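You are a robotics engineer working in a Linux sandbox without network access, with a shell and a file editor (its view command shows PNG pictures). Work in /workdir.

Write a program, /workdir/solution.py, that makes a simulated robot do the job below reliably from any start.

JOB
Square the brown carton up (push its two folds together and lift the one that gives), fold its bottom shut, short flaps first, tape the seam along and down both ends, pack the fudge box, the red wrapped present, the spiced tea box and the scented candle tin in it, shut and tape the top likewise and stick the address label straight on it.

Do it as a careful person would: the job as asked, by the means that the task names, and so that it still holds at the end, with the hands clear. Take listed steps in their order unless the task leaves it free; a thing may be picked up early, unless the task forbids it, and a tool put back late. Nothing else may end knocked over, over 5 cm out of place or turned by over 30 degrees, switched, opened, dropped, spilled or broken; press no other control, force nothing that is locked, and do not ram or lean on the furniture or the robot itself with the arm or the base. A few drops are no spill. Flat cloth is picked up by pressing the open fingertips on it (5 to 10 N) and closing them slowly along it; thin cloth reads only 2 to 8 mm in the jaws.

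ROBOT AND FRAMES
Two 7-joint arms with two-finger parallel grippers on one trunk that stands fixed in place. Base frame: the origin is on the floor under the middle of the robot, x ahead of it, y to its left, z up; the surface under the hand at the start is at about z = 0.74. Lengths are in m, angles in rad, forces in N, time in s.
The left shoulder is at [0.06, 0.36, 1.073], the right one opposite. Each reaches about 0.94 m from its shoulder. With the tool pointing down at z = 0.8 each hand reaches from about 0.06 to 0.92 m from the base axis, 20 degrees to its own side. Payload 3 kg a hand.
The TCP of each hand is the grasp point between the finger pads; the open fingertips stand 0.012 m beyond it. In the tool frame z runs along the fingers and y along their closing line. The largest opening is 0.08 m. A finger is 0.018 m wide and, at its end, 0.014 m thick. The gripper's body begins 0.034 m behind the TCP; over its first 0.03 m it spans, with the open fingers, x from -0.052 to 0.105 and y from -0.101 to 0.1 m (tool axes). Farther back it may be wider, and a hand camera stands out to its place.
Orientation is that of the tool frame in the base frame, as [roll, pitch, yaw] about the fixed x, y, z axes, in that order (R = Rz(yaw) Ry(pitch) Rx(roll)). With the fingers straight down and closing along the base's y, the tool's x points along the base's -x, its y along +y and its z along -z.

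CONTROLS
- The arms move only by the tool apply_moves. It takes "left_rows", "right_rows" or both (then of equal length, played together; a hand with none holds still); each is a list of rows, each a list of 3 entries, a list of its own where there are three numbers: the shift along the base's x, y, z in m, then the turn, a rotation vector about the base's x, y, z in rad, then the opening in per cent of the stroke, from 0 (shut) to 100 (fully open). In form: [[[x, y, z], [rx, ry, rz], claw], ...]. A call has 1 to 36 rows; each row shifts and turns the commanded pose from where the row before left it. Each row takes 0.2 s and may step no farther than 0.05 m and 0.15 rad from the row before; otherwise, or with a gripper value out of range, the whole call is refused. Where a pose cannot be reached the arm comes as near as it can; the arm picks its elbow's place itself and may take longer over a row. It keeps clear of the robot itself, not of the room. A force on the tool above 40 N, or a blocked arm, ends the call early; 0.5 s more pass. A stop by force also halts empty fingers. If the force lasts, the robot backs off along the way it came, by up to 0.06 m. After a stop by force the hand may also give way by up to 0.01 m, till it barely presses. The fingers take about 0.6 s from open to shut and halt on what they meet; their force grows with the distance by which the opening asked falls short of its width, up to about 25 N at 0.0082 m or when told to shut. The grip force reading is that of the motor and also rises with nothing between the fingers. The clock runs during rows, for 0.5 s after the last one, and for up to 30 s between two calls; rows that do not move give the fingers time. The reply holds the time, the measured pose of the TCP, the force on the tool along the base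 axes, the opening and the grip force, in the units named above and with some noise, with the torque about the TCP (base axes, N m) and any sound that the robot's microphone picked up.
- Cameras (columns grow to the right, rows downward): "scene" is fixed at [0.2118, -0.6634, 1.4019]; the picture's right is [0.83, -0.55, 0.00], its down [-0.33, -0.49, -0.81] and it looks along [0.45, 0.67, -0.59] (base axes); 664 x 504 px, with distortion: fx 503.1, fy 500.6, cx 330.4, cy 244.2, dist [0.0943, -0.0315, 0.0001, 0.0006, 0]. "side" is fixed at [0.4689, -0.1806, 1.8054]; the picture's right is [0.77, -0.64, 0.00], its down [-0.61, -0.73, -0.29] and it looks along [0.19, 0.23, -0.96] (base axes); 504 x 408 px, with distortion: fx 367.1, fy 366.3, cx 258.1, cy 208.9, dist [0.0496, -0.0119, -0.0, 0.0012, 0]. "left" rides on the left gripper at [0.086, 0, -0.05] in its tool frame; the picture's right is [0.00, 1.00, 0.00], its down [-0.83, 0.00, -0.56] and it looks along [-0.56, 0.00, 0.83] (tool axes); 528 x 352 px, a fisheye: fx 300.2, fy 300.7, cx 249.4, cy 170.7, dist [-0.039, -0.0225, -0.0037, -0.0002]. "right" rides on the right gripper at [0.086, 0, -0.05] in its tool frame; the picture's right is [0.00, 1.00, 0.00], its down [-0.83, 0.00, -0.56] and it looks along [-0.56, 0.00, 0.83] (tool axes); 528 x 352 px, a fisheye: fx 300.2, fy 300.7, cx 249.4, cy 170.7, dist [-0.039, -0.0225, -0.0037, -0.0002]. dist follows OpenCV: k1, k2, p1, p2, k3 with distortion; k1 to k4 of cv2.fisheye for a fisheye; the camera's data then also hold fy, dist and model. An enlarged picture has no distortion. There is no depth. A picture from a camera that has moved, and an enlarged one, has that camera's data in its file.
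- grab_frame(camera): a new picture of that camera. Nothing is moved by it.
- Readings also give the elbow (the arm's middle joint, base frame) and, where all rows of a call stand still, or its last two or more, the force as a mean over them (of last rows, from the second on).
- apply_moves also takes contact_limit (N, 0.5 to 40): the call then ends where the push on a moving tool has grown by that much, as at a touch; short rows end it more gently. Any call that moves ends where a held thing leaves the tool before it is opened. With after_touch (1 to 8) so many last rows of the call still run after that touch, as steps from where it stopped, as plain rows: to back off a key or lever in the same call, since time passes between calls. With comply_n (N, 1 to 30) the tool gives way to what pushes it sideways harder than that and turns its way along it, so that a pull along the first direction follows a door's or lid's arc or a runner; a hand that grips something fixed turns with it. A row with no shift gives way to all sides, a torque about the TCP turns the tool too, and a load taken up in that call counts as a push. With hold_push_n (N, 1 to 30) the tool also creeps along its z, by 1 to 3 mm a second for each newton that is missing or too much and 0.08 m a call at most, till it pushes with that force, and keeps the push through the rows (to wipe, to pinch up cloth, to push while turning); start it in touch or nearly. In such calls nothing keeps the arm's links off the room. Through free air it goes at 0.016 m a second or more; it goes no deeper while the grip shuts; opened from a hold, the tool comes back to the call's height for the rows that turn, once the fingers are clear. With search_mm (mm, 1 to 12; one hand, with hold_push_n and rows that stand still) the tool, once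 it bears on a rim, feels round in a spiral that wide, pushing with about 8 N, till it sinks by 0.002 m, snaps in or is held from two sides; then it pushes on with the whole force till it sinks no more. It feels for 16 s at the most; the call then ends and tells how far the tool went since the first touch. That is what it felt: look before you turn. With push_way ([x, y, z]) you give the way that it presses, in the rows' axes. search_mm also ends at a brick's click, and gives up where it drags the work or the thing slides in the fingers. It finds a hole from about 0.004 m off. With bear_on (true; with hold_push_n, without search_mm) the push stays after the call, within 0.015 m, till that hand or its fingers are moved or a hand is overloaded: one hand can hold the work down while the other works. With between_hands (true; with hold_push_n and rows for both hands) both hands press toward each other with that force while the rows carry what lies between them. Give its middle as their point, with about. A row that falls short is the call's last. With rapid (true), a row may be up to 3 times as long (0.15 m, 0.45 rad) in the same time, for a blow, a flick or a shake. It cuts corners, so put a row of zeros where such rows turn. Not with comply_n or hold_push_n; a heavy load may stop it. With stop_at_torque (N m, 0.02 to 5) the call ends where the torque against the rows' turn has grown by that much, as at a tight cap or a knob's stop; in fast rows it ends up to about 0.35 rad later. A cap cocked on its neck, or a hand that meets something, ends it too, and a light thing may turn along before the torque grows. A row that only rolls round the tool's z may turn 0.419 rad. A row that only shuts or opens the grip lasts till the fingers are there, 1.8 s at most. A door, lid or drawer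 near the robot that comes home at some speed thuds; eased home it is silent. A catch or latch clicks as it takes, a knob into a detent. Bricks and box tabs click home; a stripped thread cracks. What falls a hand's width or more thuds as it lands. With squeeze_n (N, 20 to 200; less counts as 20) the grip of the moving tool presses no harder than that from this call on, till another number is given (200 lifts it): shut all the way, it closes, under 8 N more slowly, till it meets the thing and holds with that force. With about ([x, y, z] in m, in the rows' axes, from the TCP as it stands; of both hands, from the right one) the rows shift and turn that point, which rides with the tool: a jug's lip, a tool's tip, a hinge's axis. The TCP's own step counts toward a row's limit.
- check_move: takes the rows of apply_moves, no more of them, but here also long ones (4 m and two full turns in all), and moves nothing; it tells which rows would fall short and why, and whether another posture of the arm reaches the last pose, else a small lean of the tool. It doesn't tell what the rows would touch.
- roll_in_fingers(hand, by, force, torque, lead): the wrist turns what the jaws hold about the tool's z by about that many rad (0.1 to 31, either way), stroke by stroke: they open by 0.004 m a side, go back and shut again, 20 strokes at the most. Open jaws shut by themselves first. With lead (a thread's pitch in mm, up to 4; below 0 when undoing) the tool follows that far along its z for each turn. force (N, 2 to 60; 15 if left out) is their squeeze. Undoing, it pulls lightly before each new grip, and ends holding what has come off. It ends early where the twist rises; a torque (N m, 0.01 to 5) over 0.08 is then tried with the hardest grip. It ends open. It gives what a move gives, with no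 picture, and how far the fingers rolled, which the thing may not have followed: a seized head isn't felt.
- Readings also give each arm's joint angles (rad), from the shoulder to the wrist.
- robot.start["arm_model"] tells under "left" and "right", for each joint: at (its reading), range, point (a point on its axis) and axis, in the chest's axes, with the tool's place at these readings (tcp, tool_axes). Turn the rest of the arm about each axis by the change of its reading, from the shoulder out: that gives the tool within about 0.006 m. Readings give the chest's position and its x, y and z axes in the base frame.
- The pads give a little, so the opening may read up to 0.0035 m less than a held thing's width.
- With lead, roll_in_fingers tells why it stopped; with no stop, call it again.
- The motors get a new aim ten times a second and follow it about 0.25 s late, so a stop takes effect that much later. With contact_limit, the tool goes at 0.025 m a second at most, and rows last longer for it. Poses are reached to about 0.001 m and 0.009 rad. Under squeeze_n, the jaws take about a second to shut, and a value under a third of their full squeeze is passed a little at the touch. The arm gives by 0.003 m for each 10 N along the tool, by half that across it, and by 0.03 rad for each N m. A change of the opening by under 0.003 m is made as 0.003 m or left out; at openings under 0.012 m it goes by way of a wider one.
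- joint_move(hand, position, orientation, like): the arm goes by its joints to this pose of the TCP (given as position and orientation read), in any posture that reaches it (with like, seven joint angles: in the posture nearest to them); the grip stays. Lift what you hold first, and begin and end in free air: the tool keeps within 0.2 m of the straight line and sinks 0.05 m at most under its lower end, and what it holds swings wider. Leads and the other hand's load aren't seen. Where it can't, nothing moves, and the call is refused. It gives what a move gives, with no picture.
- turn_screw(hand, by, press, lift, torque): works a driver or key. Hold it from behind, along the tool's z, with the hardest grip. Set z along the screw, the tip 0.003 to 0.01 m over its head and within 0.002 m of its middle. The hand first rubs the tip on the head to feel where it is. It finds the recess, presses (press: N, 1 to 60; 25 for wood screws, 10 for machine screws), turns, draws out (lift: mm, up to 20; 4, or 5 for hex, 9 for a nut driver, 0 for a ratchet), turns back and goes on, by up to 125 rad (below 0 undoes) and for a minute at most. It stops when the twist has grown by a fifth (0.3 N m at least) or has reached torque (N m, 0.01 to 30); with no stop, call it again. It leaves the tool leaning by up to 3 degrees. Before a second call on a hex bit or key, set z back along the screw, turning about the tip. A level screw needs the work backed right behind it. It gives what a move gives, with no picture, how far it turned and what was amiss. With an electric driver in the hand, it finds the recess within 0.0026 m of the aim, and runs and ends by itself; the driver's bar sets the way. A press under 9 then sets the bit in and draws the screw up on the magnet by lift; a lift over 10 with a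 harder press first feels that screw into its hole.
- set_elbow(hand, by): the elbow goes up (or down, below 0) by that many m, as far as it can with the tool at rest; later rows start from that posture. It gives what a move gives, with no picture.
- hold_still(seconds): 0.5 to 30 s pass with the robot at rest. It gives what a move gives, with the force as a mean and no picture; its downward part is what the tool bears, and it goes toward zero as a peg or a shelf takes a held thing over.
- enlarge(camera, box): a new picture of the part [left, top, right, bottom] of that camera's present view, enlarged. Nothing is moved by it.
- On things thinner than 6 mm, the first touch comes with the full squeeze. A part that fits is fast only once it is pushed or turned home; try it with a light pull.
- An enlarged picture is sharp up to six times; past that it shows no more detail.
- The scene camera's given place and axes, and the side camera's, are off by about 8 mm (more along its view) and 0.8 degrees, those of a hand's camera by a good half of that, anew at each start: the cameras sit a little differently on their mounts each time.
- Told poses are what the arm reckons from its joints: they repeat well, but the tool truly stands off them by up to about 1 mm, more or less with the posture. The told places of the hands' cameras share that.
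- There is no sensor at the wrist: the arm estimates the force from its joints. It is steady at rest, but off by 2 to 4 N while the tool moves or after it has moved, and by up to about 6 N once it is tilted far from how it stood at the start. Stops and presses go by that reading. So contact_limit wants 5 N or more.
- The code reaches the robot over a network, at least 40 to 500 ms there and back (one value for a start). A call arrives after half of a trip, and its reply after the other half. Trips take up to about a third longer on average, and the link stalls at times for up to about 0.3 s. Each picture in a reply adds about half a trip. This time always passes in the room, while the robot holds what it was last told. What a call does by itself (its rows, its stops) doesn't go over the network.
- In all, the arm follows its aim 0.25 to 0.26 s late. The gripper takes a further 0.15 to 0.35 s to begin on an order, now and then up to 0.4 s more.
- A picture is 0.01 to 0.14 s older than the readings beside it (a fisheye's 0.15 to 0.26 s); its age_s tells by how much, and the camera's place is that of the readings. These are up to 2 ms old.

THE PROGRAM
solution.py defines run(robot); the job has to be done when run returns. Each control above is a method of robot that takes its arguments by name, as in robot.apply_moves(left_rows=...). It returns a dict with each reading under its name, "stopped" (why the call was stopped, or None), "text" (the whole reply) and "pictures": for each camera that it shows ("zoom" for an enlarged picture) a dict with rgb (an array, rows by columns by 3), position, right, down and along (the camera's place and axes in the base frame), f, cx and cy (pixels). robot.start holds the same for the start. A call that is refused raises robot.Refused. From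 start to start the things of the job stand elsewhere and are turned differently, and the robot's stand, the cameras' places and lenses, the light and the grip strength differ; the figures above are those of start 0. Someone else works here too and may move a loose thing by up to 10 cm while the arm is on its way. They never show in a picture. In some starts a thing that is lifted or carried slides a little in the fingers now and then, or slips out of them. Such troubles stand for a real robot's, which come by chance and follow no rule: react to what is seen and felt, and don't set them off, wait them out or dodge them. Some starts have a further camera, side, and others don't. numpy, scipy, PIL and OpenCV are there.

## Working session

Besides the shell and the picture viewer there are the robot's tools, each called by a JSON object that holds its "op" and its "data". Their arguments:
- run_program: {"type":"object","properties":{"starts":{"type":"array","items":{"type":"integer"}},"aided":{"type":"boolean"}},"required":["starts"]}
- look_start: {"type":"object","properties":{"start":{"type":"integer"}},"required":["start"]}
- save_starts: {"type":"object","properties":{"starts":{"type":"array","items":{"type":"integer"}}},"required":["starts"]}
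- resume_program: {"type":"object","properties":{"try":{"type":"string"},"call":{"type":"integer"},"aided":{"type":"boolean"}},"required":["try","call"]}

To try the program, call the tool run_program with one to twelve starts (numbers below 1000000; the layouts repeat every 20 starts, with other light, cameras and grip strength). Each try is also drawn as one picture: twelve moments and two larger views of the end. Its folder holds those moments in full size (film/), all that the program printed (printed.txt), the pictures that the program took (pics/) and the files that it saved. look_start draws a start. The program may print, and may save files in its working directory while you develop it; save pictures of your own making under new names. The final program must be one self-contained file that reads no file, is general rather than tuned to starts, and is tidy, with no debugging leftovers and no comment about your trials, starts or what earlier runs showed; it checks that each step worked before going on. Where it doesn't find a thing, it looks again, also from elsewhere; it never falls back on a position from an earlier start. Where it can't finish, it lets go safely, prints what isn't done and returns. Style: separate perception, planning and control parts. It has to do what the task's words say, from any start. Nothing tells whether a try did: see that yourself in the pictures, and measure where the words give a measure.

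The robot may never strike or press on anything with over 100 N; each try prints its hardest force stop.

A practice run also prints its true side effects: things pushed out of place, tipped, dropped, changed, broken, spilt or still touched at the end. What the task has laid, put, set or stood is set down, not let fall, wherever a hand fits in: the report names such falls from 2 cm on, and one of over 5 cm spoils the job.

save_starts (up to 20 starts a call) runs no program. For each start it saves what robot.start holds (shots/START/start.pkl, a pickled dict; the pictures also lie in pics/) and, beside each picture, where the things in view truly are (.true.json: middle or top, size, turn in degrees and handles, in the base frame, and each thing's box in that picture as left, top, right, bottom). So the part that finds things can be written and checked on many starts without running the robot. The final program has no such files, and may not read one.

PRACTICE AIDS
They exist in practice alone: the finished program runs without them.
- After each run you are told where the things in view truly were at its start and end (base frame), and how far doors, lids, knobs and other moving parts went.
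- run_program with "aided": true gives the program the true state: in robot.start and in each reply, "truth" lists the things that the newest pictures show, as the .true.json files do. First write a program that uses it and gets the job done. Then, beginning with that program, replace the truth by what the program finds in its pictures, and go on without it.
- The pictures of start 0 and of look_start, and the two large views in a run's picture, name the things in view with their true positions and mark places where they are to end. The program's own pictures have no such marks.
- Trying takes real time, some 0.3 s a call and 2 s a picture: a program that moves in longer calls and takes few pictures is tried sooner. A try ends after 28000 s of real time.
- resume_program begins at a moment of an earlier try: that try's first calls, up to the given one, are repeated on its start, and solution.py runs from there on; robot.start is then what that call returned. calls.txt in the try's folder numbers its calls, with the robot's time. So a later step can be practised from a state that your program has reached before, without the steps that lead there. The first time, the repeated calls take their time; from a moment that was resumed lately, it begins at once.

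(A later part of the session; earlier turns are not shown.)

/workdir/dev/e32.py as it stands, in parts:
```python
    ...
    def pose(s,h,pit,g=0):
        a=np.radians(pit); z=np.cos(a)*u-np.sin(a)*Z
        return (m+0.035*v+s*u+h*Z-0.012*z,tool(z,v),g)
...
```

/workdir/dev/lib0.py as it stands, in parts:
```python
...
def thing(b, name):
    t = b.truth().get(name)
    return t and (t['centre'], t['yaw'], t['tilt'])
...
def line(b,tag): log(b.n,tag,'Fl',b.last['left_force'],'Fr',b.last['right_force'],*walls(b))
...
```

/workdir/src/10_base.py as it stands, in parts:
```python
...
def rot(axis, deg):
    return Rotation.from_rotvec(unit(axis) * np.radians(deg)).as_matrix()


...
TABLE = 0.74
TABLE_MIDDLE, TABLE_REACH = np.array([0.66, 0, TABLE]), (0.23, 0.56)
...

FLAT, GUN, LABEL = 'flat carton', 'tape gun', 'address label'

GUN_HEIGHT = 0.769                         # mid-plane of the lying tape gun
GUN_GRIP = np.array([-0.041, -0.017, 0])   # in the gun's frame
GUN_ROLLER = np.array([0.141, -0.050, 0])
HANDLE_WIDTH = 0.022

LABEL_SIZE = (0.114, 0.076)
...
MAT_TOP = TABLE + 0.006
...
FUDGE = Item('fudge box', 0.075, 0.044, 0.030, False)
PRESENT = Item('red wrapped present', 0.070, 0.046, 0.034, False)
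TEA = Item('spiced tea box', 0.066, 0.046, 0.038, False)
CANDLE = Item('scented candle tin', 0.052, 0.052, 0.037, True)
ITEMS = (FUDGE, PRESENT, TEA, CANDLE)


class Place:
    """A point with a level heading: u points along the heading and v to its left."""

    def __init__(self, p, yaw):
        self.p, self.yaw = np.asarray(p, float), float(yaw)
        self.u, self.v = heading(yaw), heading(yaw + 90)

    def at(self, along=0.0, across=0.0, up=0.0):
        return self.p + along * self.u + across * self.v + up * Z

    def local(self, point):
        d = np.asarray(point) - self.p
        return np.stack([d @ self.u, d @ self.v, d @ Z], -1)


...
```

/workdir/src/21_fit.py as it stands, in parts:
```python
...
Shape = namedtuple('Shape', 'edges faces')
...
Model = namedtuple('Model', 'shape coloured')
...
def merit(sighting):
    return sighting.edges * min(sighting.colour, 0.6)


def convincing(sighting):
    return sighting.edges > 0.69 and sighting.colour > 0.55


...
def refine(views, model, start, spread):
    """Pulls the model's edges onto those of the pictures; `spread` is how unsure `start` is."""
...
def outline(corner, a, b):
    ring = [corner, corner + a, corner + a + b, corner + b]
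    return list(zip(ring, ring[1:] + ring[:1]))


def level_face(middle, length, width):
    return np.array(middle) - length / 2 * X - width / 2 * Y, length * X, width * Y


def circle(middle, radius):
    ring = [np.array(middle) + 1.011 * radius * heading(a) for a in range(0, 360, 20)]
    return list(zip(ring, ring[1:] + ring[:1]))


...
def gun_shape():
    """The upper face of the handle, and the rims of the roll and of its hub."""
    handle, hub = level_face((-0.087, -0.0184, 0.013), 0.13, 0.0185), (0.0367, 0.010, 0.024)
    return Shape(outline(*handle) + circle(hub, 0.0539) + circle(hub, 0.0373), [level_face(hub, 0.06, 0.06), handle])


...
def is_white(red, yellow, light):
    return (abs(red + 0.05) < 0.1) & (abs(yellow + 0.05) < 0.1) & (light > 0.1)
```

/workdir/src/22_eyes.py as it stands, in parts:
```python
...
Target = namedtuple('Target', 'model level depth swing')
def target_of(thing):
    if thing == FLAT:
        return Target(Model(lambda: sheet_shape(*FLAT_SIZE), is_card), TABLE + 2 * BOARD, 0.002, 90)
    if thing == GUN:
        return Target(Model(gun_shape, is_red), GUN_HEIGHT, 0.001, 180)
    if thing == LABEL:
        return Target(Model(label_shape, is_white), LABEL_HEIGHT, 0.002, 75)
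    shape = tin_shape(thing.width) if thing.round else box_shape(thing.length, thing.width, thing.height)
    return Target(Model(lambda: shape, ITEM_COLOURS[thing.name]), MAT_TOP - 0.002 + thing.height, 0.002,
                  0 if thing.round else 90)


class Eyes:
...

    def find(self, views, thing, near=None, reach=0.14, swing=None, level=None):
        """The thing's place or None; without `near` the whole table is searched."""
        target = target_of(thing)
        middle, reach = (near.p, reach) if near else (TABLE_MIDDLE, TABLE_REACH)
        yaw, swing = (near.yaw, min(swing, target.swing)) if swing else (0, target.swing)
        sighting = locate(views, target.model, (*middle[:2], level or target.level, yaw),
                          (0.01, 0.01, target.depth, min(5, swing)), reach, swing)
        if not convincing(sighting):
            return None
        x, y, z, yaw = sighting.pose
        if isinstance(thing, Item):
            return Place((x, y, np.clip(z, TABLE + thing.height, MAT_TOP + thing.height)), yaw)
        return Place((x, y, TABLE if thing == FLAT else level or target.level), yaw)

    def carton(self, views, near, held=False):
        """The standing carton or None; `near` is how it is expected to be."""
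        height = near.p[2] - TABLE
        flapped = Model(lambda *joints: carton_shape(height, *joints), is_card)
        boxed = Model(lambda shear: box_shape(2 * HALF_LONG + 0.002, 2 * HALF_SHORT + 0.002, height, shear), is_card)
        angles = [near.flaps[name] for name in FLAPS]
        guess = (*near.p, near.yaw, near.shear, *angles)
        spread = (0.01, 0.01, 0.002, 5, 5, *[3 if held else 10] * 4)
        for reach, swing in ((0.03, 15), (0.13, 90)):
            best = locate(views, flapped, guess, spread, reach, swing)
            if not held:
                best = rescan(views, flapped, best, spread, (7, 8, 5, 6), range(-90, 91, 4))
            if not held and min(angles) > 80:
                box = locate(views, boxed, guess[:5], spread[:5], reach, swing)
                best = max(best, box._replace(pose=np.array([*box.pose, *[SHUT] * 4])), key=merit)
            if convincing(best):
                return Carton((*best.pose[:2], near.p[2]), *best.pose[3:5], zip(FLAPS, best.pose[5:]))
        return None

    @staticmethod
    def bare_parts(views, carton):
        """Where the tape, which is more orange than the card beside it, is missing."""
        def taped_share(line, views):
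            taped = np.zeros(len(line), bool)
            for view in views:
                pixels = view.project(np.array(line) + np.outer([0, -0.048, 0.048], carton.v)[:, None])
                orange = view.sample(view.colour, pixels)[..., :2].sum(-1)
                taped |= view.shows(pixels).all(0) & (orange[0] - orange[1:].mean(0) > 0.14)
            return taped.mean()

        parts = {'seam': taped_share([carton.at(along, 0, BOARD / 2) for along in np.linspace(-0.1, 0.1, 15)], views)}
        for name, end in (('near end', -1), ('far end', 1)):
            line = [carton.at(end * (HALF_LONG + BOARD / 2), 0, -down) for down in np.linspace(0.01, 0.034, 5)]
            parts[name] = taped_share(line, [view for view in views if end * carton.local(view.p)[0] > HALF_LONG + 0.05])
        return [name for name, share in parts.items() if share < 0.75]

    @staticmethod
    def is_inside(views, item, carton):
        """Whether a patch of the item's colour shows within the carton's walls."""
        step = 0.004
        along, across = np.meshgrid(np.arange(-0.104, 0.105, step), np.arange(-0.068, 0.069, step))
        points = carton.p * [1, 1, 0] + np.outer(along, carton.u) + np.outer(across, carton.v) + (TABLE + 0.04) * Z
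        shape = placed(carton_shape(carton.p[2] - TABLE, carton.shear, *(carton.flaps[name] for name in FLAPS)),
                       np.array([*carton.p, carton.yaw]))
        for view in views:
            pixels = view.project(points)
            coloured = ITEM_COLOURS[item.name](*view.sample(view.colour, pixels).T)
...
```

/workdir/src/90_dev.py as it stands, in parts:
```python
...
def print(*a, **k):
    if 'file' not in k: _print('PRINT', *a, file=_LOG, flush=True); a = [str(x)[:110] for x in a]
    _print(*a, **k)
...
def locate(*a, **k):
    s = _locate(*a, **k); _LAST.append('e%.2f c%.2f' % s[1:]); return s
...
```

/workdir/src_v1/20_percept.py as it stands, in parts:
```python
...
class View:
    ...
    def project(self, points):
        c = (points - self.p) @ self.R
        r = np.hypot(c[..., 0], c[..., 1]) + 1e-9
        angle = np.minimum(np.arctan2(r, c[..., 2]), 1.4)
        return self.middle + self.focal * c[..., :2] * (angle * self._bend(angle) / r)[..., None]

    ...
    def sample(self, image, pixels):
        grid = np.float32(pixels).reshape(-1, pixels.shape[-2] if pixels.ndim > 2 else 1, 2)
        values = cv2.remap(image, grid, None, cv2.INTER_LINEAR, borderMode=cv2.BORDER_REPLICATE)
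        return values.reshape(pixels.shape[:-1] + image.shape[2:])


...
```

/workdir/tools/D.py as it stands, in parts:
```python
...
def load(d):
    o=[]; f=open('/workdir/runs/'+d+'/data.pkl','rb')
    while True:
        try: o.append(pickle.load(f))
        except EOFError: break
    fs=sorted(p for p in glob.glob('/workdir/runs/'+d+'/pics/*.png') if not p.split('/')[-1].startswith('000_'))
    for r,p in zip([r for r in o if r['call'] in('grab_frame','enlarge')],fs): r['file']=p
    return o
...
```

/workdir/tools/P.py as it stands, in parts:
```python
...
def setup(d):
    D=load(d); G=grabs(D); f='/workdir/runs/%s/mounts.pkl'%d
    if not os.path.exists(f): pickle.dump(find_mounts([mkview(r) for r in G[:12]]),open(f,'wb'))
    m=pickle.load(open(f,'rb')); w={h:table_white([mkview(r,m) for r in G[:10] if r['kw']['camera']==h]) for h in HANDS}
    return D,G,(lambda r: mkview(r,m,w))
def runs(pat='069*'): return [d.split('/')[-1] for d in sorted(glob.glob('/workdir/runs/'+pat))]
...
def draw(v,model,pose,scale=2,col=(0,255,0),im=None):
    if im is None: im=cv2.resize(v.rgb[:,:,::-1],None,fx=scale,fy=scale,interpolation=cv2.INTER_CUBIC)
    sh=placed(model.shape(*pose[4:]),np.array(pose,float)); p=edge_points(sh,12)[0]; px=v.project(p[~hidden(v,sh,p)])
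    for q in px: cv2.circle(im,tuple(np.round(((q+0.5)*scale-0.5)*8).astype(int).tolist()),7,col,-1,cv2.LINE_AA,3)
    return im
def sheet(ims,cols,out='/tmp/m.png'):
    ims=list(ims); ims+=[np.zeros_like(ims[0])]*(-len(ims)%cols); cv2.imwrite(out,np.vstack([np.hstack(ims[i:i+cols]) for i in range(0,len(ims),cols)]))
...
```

View /tmp/m.png

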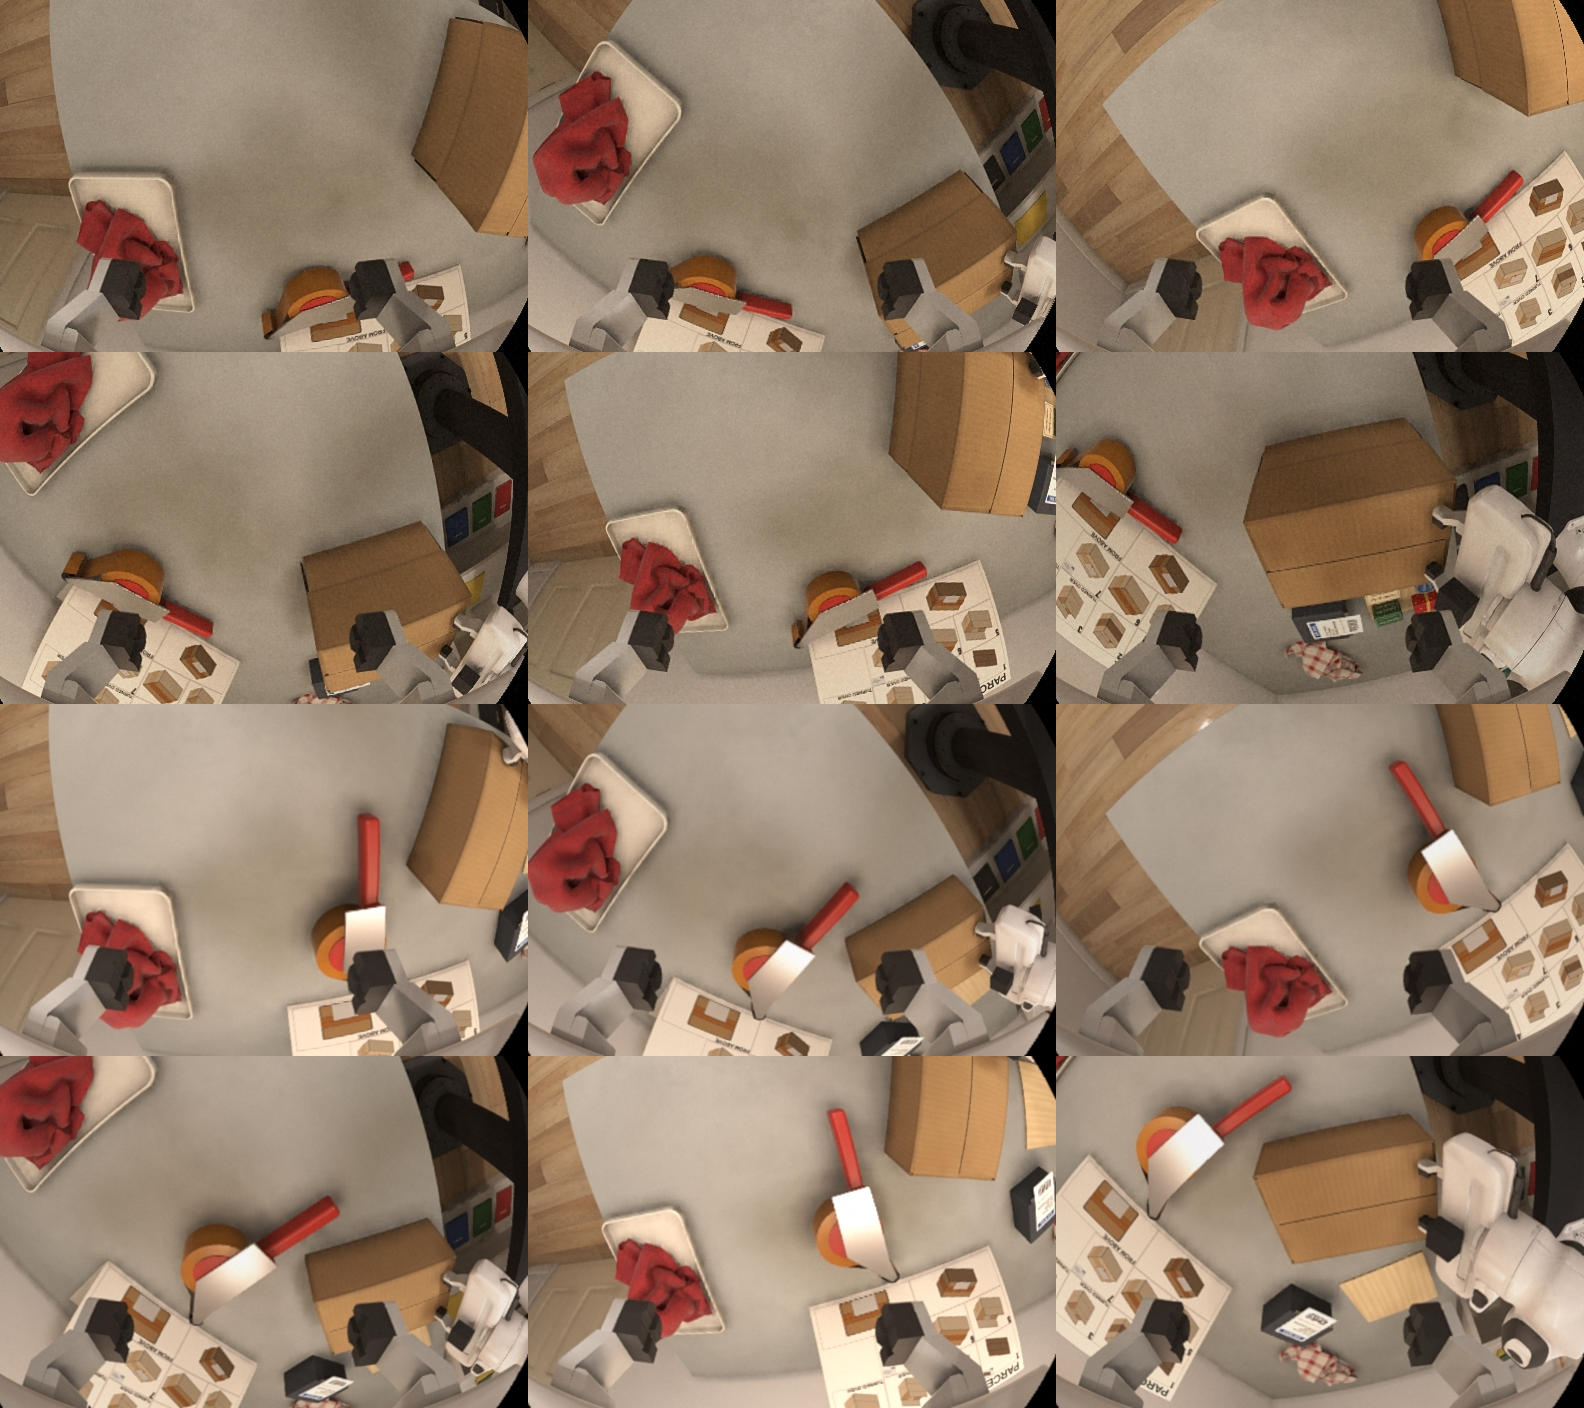

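```bash
cd /workdir && cat > /tmp/a.py <<'E'
exec(open('/workdir/tools/P.py').read())
D,G,mk=setup('070_start38')
ims=[]
L=[r for r in G if 246<r['n']<283 and r['kw']['camera']=='right']
print([(r['n'],r['who'][1]) for r in L])
g=Place((0.751,-0.234,0.768),6)
for r in (L[1],L[2],L[4],L[5]):
  v=mk(r)
  for z in (0.795,):
    xs,ys=np.meshgrid(np.arange(-0.17,0.18,0.0004),np.arange(0.08,-0.08,-0.0004))
    P=g.p*[1,1,0]+xs[...,None]*g.u+ys[...,None]*g.v+z*Z
    im=v.sample(v.rgb,v.project(P))[:,:,::-1].copy()
    for x in range(-160,180,20): cv2.line(im,(int((x+170)*2.5),0),(int((x+170)*2.5),400),(0,255,0) if x%100 else (255,0,0),1)
    for y in range(-60,80,20): cv2.line(im,(0,int((80-y)*2.5)),(900,int((80-y)*2.5)),(0,255,0) if y else (255,0,0),1)
    ims.append(im)
sheet(ims,2)
E
python3 /tmp/a.py | cut -c1-600
```

```text
[(249, 'find:1066'), (251, 'find:1066'), (253, 'find:1066'), (255, 'find:1062'), (257, 'find:1062'), (259, 'find:1062'), (262, 'find:1062'), (264, 'find:1062'), (266, 'find:1062'), (269, 'find:1062'), (271, 'find:1062'), (273, 'find:1062'), (276, 'find:1062'), (278, 'find:1062'), (280, 'find:1062')]
```

View /tmp/m.png

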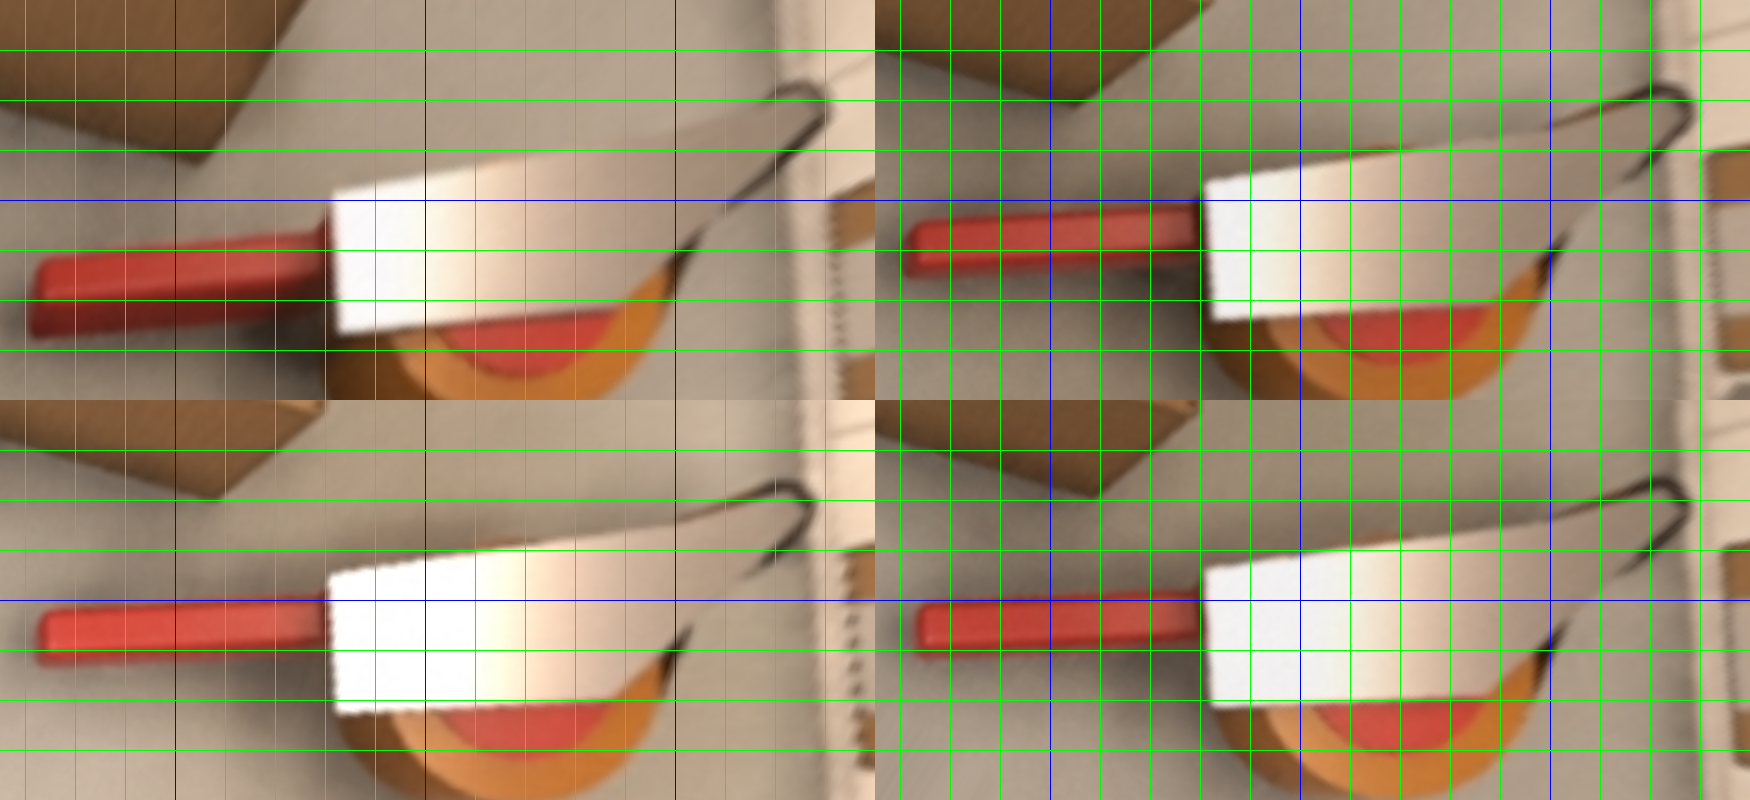

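```bash
cd /workdir && cat > /tmp/a.py <<'E'
exec(open('/workdir/tools/P.py').read())
ims=[]
for d in ('070_start40','070_start41','070_start44','070_start45'):
  D,G,mk=setup(d)
  L=[r for r in G if 'hover_over' in r['who'][0] and r['kw']['camera']=='right']
  r=L[0]; v=mk(r); t=r['known']['red tape gun']; m=target_of(GUN).model
  s=locate([v],m,(*t['centre'],t['yaw']),(0.01,0.01,0.001,5),0.008,6); print(d,s,t['centre'],t['yaw'])
  ims.append(draw(v,m,s.pose,scale=2)[:600,200:850])
sheet(ims,2)
E
python3 /tmp/a.py | cut -c1-600
```

```text
070_start40 Sighting(pose=array([ 0.65, -0.42,  0.77, 10.14]), edges=np.float64(0.7604819483130292), colour=np.float64(0.9027777777777778)) [0.648, -0.417, 0.769] 10.0
070_start41 Sighting(pose=array([ 0.65, -0.42,  0.77,  9.72]), edges=np.float64(0.7361718984295325), colour=np.float64(0.8333333333333333)) [0.649, -0.42, 0.769] 10.0
070_start44 Sighting(pose=array([ 0.65, -0.41,  0.77,  8.97]), edges=np.float64(0.8214509858710396), colour=np.float64(1.0)) [0.652, -0.407, 0.769] 9.0
070_start45 Sighting(pose=array([ 0.65, -0.4 ,  0.77,  7.88]), edges=np.float64(0.663066399785397), colour=np.float64(1.0)) [0.653, -0.401, 0.769] 10.0
```

View /tmp/m.png

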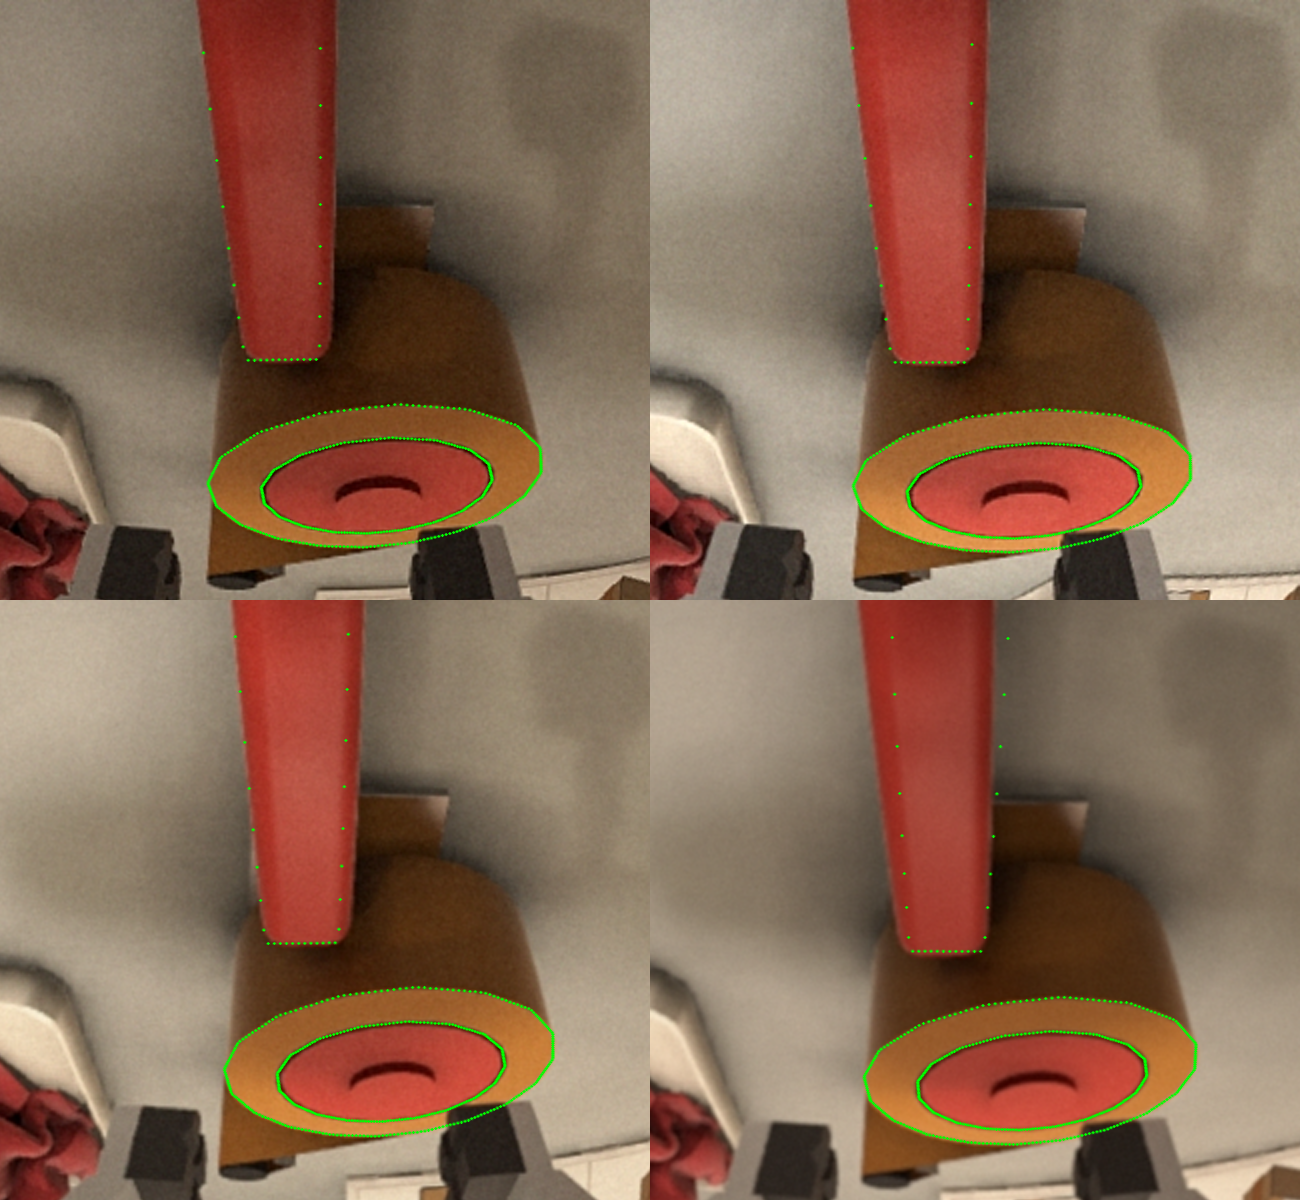

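```bash
cd /workdir && cat > /tmp/a.py <<'E'
exec(open('/workdir/tools/P.py').read())
V=[]
for d in runs('070*'):
  D,G,mk=setup(d)
  for i,r in enumerate(G):
    if 'hover_over' in r['who'][0] and r['kw']['camera']=='right': V.append((mk(G[i-1]),mk(r),r['known']['red tape gun']))
print(len(V))
def shp(w,z,y,x1):
    handle, hub = level_face(((x1-0.152)/2, y, z), x1+0.152, w), (0.0367, 0.010, 0.024)
    return Shape(outline(*handle) + circle(hub, 0.0539) + circle(hub, 0.0373), [level_face(hub, 0.06, 0.06), handle])
for par in ((0.0185,0.013,-0.0184,-0.022),(0.022,0.0105,-0.018,-0.021),(0.022,0.0105,-0.0175,-0.021),(0.0215,0.0115,-0.018,-0.021),(0.022,0.009,-0.018,-0.020)):
  m=Model(lambda: shp(*par),is_red); o=[]
  for a,b,t in V[::2]:
    row=[]
    for v in (a,b):
      s=locate([v],m,(*t['centre'],t['yaw']),(0.01,0.01,0.001,5),0.008,6); row+=[s.edges,*((s.pose[:2]-t['centre'][:2])*1000),s.pose[3]-t['yaw']]
    o.append(row)
  o=np.array(o); print(par,'min',o[:,[0,4]].min(0),'mean',o.mean(0),'sd',o.std(0))
E
python3 /tmp/a.py | cut -c1-600
```

```text
21
(0.0185, 0.013, -0.0184, -0.022) min [0.99 0.6 ] mean [ 1.   -1.16  0.76 -1.29  0.75  1.39  0.89 -0.35] sd [0.   0.61 0.95 0.33 0.06 0.99 0.92 0.45]
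(0.022, 0.0105, -0.018, -0.021) min [0.99 0.63] mean [ 1.   -0.91  0.49 -0.65  0.72  1.64  1.18 -0.38] sd [0.   0.59 0.96 0.27 0.04 0.93 0.9  0.48]
(0.022, 0.0105, -0.0175, -0.021) min [0.99 0.63] mean [ 0.99 -0.87  0.34 -0.46  0.73  1.64  0.99 -0.15] sd [0.   0.58 0.96 0.27 0.04 0.93 0.9  0.49]
(0.0215, 0.0115, -0.018, -0.021) min [0.99 0.65] mean [ 1.   -0.98  0.53 -0.71  0.74  1.64  1.17 -0.38] sd [0.   0.59 0.97 0.28 0.05 0.89 0.9  0.49]
(0.022, 0.009, -0.018, -0.02) min [0.99 0.63] mean [ 1.   -0.96  0.42 -0.59  0.72  1.4   1.06 -0.35] sd [0.   0.59 0.96 0.27 0.04 0.9  0.91 0.47]
```

```bash
cd /workdir && cp -r src src_v2 && python3 - <<'E'
import re
def sub(f,a,b,n=1):
    s=open(f).read(); assert s.count(a)>=1,(f,a); open(f,'w').write(s.replace(a,b) if n==0 else s.replace(a,b,n))
f='src/10_base.py'
sub(f,"FLAT, GUN, LABEL = 'flat carton', 'tape gun', 'address label'\n","FLAT, GUN, LABEL = 'flat carton', 'tape gun', 'address label'\nUPTURNED_GUN = 'upturned tape gun'\n")
sub(f,"GUN_ROLLER = np.array([0.141, -0.050, 0])\n","GUN_ROLLER = np.array([0.141, -0.050, 0])\nGUN_HUB = np.array([0.0367, 0.010, 0.024])\n")
sub(f,'''    """A point with a level heading: u points along the heading and v to its left."""

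    def __init__(self, p, yaw):
        self.p, self.yaw = np.asarray(p, float), float(yaw)
''','''    """A point with a level heading: u points along the heading and v to its left.

    `lie` tells how the thing at that place lies."""

    def __init__(self, p, yaw, lie=None):
        self.p, self.yaw, self.lie = np.asarray(p, float), float(yaw), lie
''')
sub(f,'''ITEMS = (FUDGE, PRESENT, TEA, CANDLE)
''','''ITEMS = (FUDGE, PRESENT, TEA, CANDLE)


def lies_of(thing):
    """The ways in which a thing can lie."""
    if thing == GUN:
        return [GUN, UPTURNED_GUN]
    if isinstance(thing, Item) and not thing.round:
        _, length, width, height, _ = thing
        return [thing, thing._replace(width=height, height=width), thing._replace(length=width, width=height, height=length)]
    return [thing]
''')
f='src/21_fit.py'
sub(f,'''def convincing(sighting):
    return sighting.edges > 0.69 and sighting.colour > 0.55
''','''def convincing(sighting, least=0.69):
    return sighting.edges > least and sighting.colour > 0.55
''')
sub(f,'''    handle, hub = level_face((-0.087, -0.0184, 0.013), 0.13, 0.0185), (0.0367, 0.010, 0.024)
    return Shape(outline(*handle) + circle(hub, 0.0539) + circle(hub, 0.0373), [level_face(hub, 0.06, 0.06), handle])
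''','''    handle = level_face((-0.0865, -0.0175, 0.0105), 0.131, HANDLE_WIDTH)
    return Shape(outline(*handle) + circle(GUN_HUB, 0.0539) + circle(GUN_HUB, 0.0373),
                 [level_face(GUN_HUB, 0.06, 0.06), handle])


def upturned_gun_shape():
    """The handle, the steel plate and what shows of the roll beside it; the handle's end rests on the table."""
    handle, hub = level_face((-0.096, 0.0175, 0.0105), 0.112, HANDLE_WIDTH), GUN_HUB * [1, -1, 1]
    plate = np.array([(0.020, 0.034, 0.028), (-0.038, 0.028, 0.028), (-0.038, -0.027, 0.028), (0.073, -0.027, 0.028),
                      (0.087, -0.014, 0.028)])
    rims = [edge for radius in (0.0539, 0.0373) for edge in circle(hub, radius) if max(edge[0][1], edge[1][1]) < -0.026]
    R = rot(Y, -4)
    return Shape(np.array(outline(*handle) + list(zip(plate, plate[1:])) + rims) @ R.T,
                 np.array([handle, level_face(hub - 0.026 * Y, 0.05, 0.016)]) @ R.T)
''')
sub(f,"return (abs(red + 0.05) < 0.1) & (abs(yellow + 0.05) < 0.1) & (light > 0.1)","return (abs(red + 0.12) < 0.2) & (abs(yellow + 0.08) < 0.16) & (light > 0.1)")
f='src/22_eyes.py'
sub(f,'''    if thing == LABEL:
''','''    if thing == UPTURNED_GUN:
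        return Target(Model(upturned_gun_shape, is_red), GUN_HEIGHT - 0.002, 0.002, 180)
    if thing == LABEL:
''')
s=open(f).read(); a=s.index('    def find(self'); b=s.index('    def carton(self')
open(f,'w').write(s[:a]+'''    @staticmethod
    def find(views, lies, near=None, reach=0.14, swing=180, level=None, least=0.69):
        """The place of a thing that lies in one of these ways, or None; without `near` the whole table is searched."""
        middle, yaw, reach = (near.p, near.yaw * (swing < 90), reach) if near else (TABLE_MIDDLE, 0, TABLE_REACH)
        sightings = {}
        for lie in lies:
            target = target_of(lie)
            sighting = locate(views, target.model, (*middle[:2], level or target.level, yaw),
                              (0.01, 0.01, target.depth, min(5, target.swing)), reach, min(swing, target.swing))
            if convincing(sighting, least):
                sightings[lie] = sighting
        if not sightings:
            return None
        lie = max(sightings, key=lambda lie: merit(sightings[lie]))
        x, y, z, yaw = sightings[lie].pose
        if isinstance(lie, Item):
            return Place((x, y, np.clip(z, TABLE + lie.height, MAT_TOP + lie.height)), yaw, lie)
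        return Place((x, y, TABLE if lie == FLAT else level or target_of(lie).level), yaw, lie)

'''+s[b:])
E
cat > /tmp/a.py <<'E'
exec(open('/workdir/tools/P.py').read())
ims=[]
for d,n0 in (('070_start40',94),('070_start38',246)):
    D,G,mk=setup(d)
    L=[mk(r) for r in G if r['n']>n0][:6]
    for V in (L[3:6],L[1:3]):
      for lie in (GUN,UPTURNED_GUN):
        t0=time.time(); T=target_of(lie); s=locate(V,T.model,(*TABLE_MIDDLE[:2],T.level,0),(0.01,0.01,T.depth,5),TABLE_REACH,180); print(d,len(V),lie,s.pose*[1000,1000,1000,1],'%.2f %.2f'%s[1:],'%.1fs'%(time.time()-t0))
      if len(V)==3: ims+=[draw(v,T.model,s.pose,scale=1.2) for v in V]
D,G,mk=setup('070_start43')
for r in G:
    if 'peel_label' in ' '.join(r['who']):
        v=mk(r); s=refine([v],target_of(LABEL).model,np.array([0.7707,0.1949,0.815,5]),np.array((0.01,0.01,0.002,5))); print('%.2f %.2f'%s[1:],end=' | ')
sheet(ims,3)
E
python3 /tmp/a.py | cut -c1-600
```

```text
070_start40 3 tape gun [ 834.73 -551.85  768.63 -174.04] 0.46 0.76 2.1s
070_start40 3 upturned tape gun [ 887.69 -533.21  766.47   34.95] 0.47 0.74 2.4s
070_start40 2 tape gun [ 855.79 -555.21  769.2   186.09] 0.48 0.63 1.1s
070_start40 2 upturned tape gun [879.93 -81.12 766.75 121.07] 0.67 0.50 1.1s
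070_start38 3 tape gun [ 847.46 -551.68  768.45 -166.84] 0.37 0.64 2.0s
070_start38 3 upturned tape gun [ 756.05 -250.56  767.41    9.47] 0.93 1.00 3.0s
070_start38 2 tape gun [ 842.17 -558.53  768.95  185.73] 0.39 0.68 1.3s
070_start38 2 upturned tape gun [ 757.94 -253.95  764.69    9.87] 0.91 1.00 1.7s
0.98 1.00 | 1.00 1.00 | 0.98 1.00 | 1.00 1.00 | 0.96 1.00 | 0.85 0.88 | 0.96 1.00 | 0.97 1.00 | 0.98 1.00 | 0.96 1.00 | 0.98 1.00 | 1.00 1.00 | 0.96 1.00 | 0.82 0.97 | 0.98 1.00 | 0.96 1.00 | 0.98 1.00 | 0.98 1.00 | 0.96 1.00 | 0.99 1.00 | 
```

View /tmp/m.png

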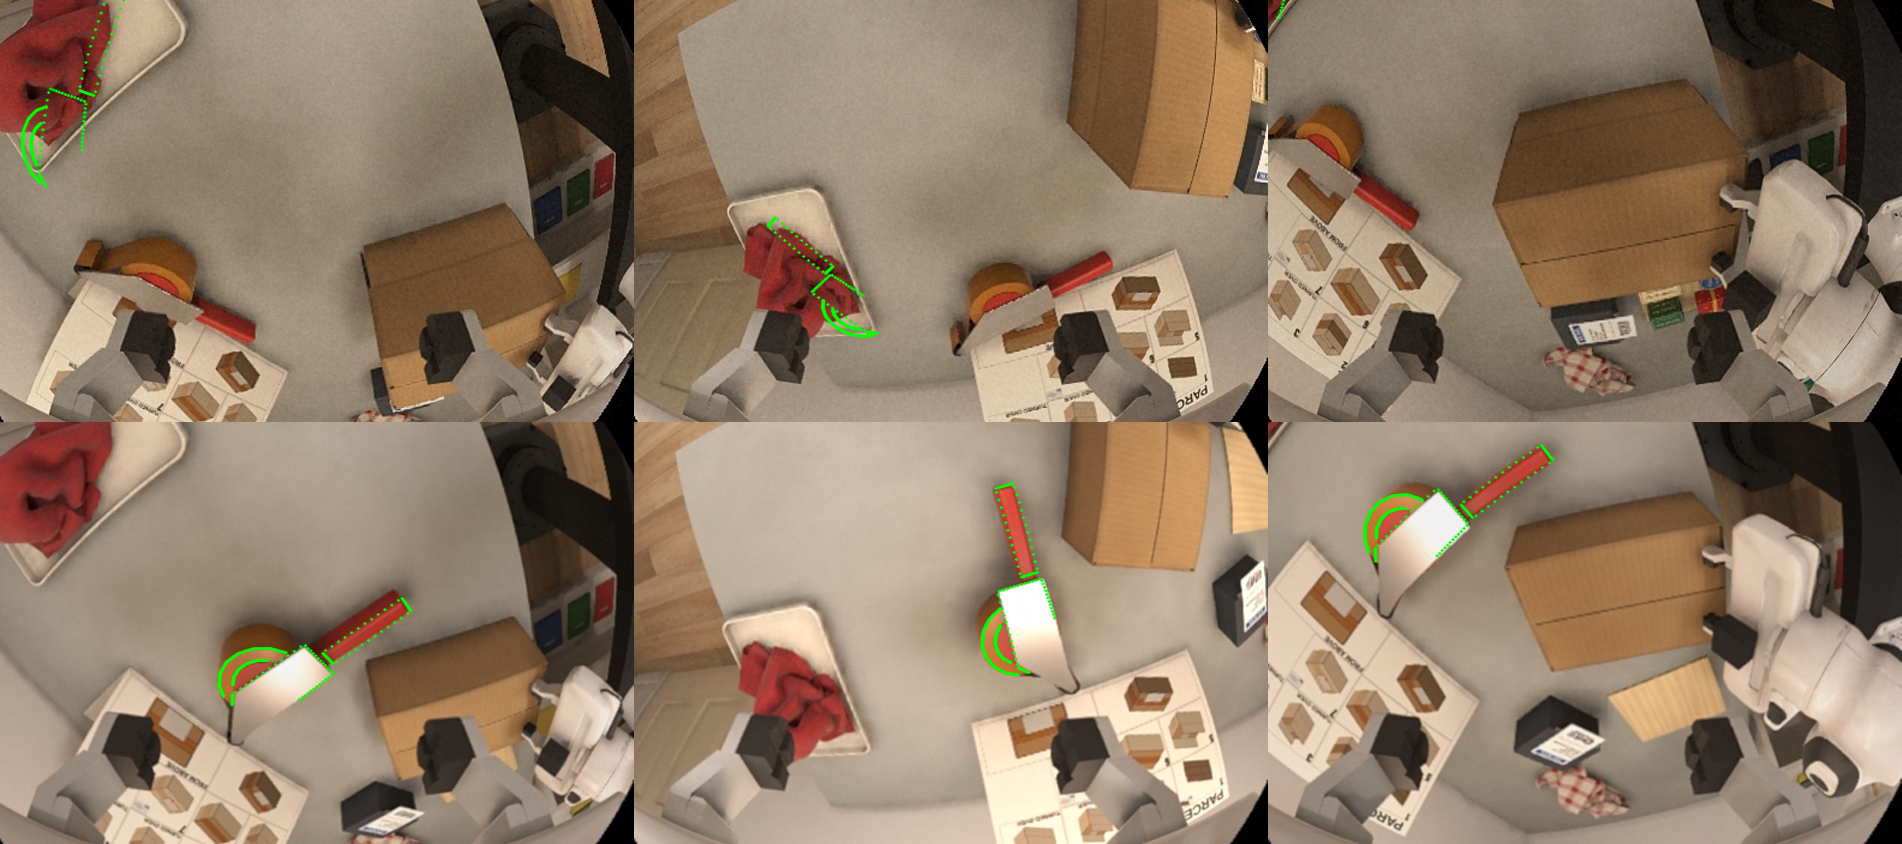

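```bash
cd /workdir && cat > /tmp/a.py <<'E'
exec(open('/workdir/tools/P.py').read())
ims=[]
for d,n0 in (('070_start40',94),):
    D,G,mk=setup(d)
    L=[mk(r) for r in G if r['n']>n0][:6]
    for V in (L[3:6],):
      for lie in (UPTURNED_GUN,):
        t0=time.time(); T=target_of(lie); s=locate(V,T.model,(0.9,-0.28,T.level,0),(0.01,0.01,T.depth,5),0.1,180); print(d,len(V),lie,s.pose*[1000,1000,1000,1],'%.2f %.2f'%s[1:],'%.1fs'%(time.time()-t0))
      if len(V)==3: ims+=[draw(v,T.model,s.pose,scale=1.2) for v in V]
    v=L[4]
    xs,ys=np.meshgrid(np.arange(1.05,0.4,-0.00154),np.arange(0.15,-0.825,-0.00154),indexing='ij')
    for v in (L[4],L[3],mk(G[7])):
      im=v.sample(v.rgb,v.project(np.stack([xs,ys,0*xs+TABLE],-1)))[:,:,::-1].copy()
      for x in np.arange(0.5,1.05,0.1): cv2.line(im,(0,int((1.05-x)/0.00154)),(700,int((1.05-x)/0.00154)),(0,255,0),1)
      for y in np.arange(-0.8,0.15,0.1): cv2.line(im,(int((0.15-y)/0.00154),0),(int((0.15-y)/0.00154),500),(0,255,0),1)
      ims.append(cv2.resize(im,ims[0].shape[1::-1]))
sheet(ims,3)
E
python3 /tmp/a.py | cut -c1-600
```

```text
070_start40 3 upturned tape gun [ 956.04 -252.88  766.5   -72.85] 0.93 0.93 1.1s
```

View /tmp/m.png

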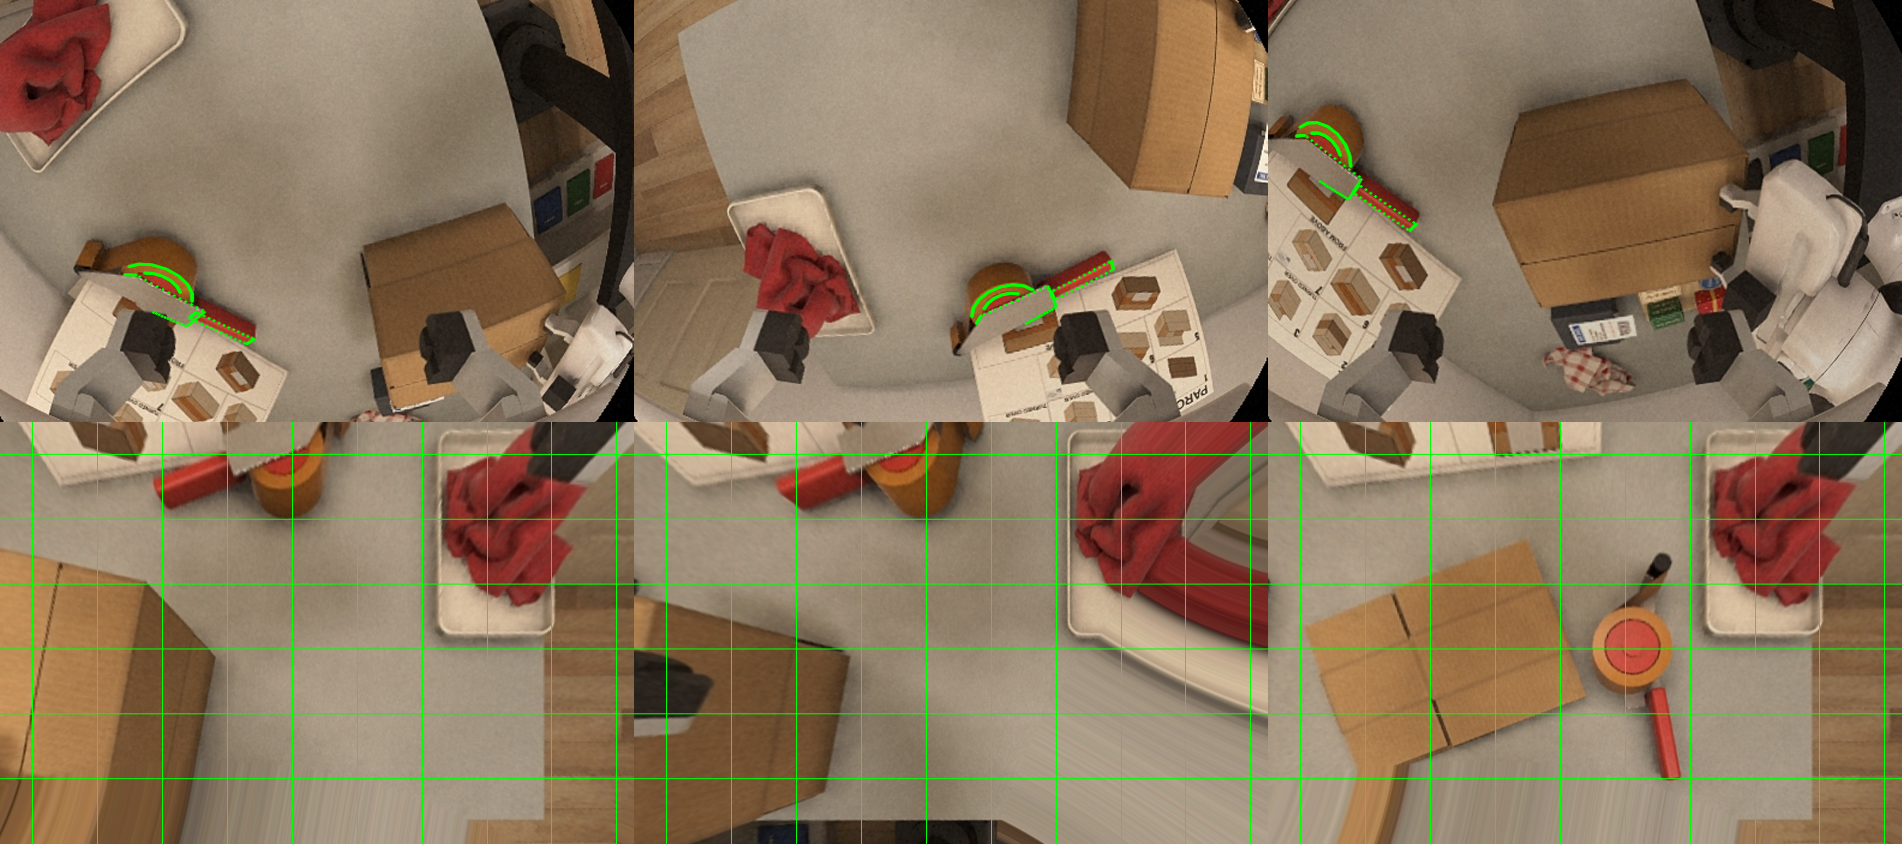

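```bash
cd /workdir && cat tools/ik.py | head -70; grep -h "sheet\|instruction" runs/070_start40/*.txt | head -3; python3 - <<'E'
import sys; sys.path.insert(0,'tools'); from D import *
D=load('070_start40'); K=[r['known'] for r in D if r['known']][-1]; print(list(K))
E
```

```text
import pickle, sys, numpy as np
exec(open('/workdir/tools/rect.py').read())
S=pickle.load(open('/workdir/shots/9/start.pkl','rb')); AM=S['arm_model']; CH=np.array([0,0,1.0728])
def fk(h,q,full=False):
    m=AM[h]; R=np.eye(3); t=np.zeros(3); pts=[]; ax=[]
    for p,a,q0,qi in zip(m['point'],m['axis'],m['at'],q):
        p=np.array(p); a=unit(a); pts.append(R@p+t+CH); ax.append(R@a)
        Ri=Rot.from_rotvec(a*(qi-q0)).as_matrix(); t=t+R@(p-Ri@p); R=R@Ri
    P=R@np.array(m['tcp'])+t+CH; Rt=R@np.array(m['tool_axes']).T
    return (P,Rt,np.array(pts),np.array(ax)) if full else (P,Rt)
def ik(h,q,p,R,it=30):
    q=np.array(q,float); lo,hi=np.array(AM[h]['range']).T
    for _ in range(it):
        P,Rt,pts,ax=fk(h,q,True); e=np.r_[p-P,0.3*Rot.from_matrix(R@Rt.T).as_rotvec()]
        J=np.vstack([np.cross(ax,P-pts).T,0.3*ax.T]); Jp=J.T@np.linalg.inv(J@J.T+1e-4*np.eye(6))
        u=(q-(lo+hi)/2)/((hi-lo)/2); g=-0.1*u**7-0.01*np.array([q[0],0,q[2],0,0,0,0])
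        dq=Jp@e+(np.eye(7)-Jp@J)@g; q=np.clip(q+dq*min(1,0.2/np.abs(dq).max()),lo,hi)
    return q,np.linalg.norm(e)
def track(h,poses,q=None,verbose=True):
    q=np.array(AM[h]['at'] if q is None else q); p,R=fk(h,q)
    for tag,p1,R1 in poses:
        dr=Rot.from_matrix(R1@R.T).as_rotvec(); n=int(max(np.linalg.norm(p1-p)/0.04,np.linalg.norm(dr)/0.13))+1; w=0
        for k in range(1,n+1):
            q,e=ik(h,q,p+(p1-p)*k/n,Rot.from_rotvec(dr*k/n).as_matrix()@R,8); w=max(w,e)
        p,R=np.asarray(p1,float),R1; pts=fk(h,q,True)[2]
        if verbose: print(h[0],tag,np.round(q,2),'err%.0f'%(w*1000),'elbow',np.round(pts[3],2),'wrist',np.round(pts[4],2))
    return q
['brown carton', 'fudge box', 'brown carton inside', 'red wrapped present', 'spiced tea box', 'scented candle tin', 'address label', 'brown carton back bottom flap', 'brown carton front bottom flap', 'brown carton left bottom flap', 'brown carton back wall', 'brown carton left wall', 'plywood mat', 'brown carton back top flap', 'brown carton front top flap', 'brown carton left top flap', 'red tape gun', 'label feeder', 'brown carton right bottom flap', 'brown carton right wall', 'brown carton right top flap']
```

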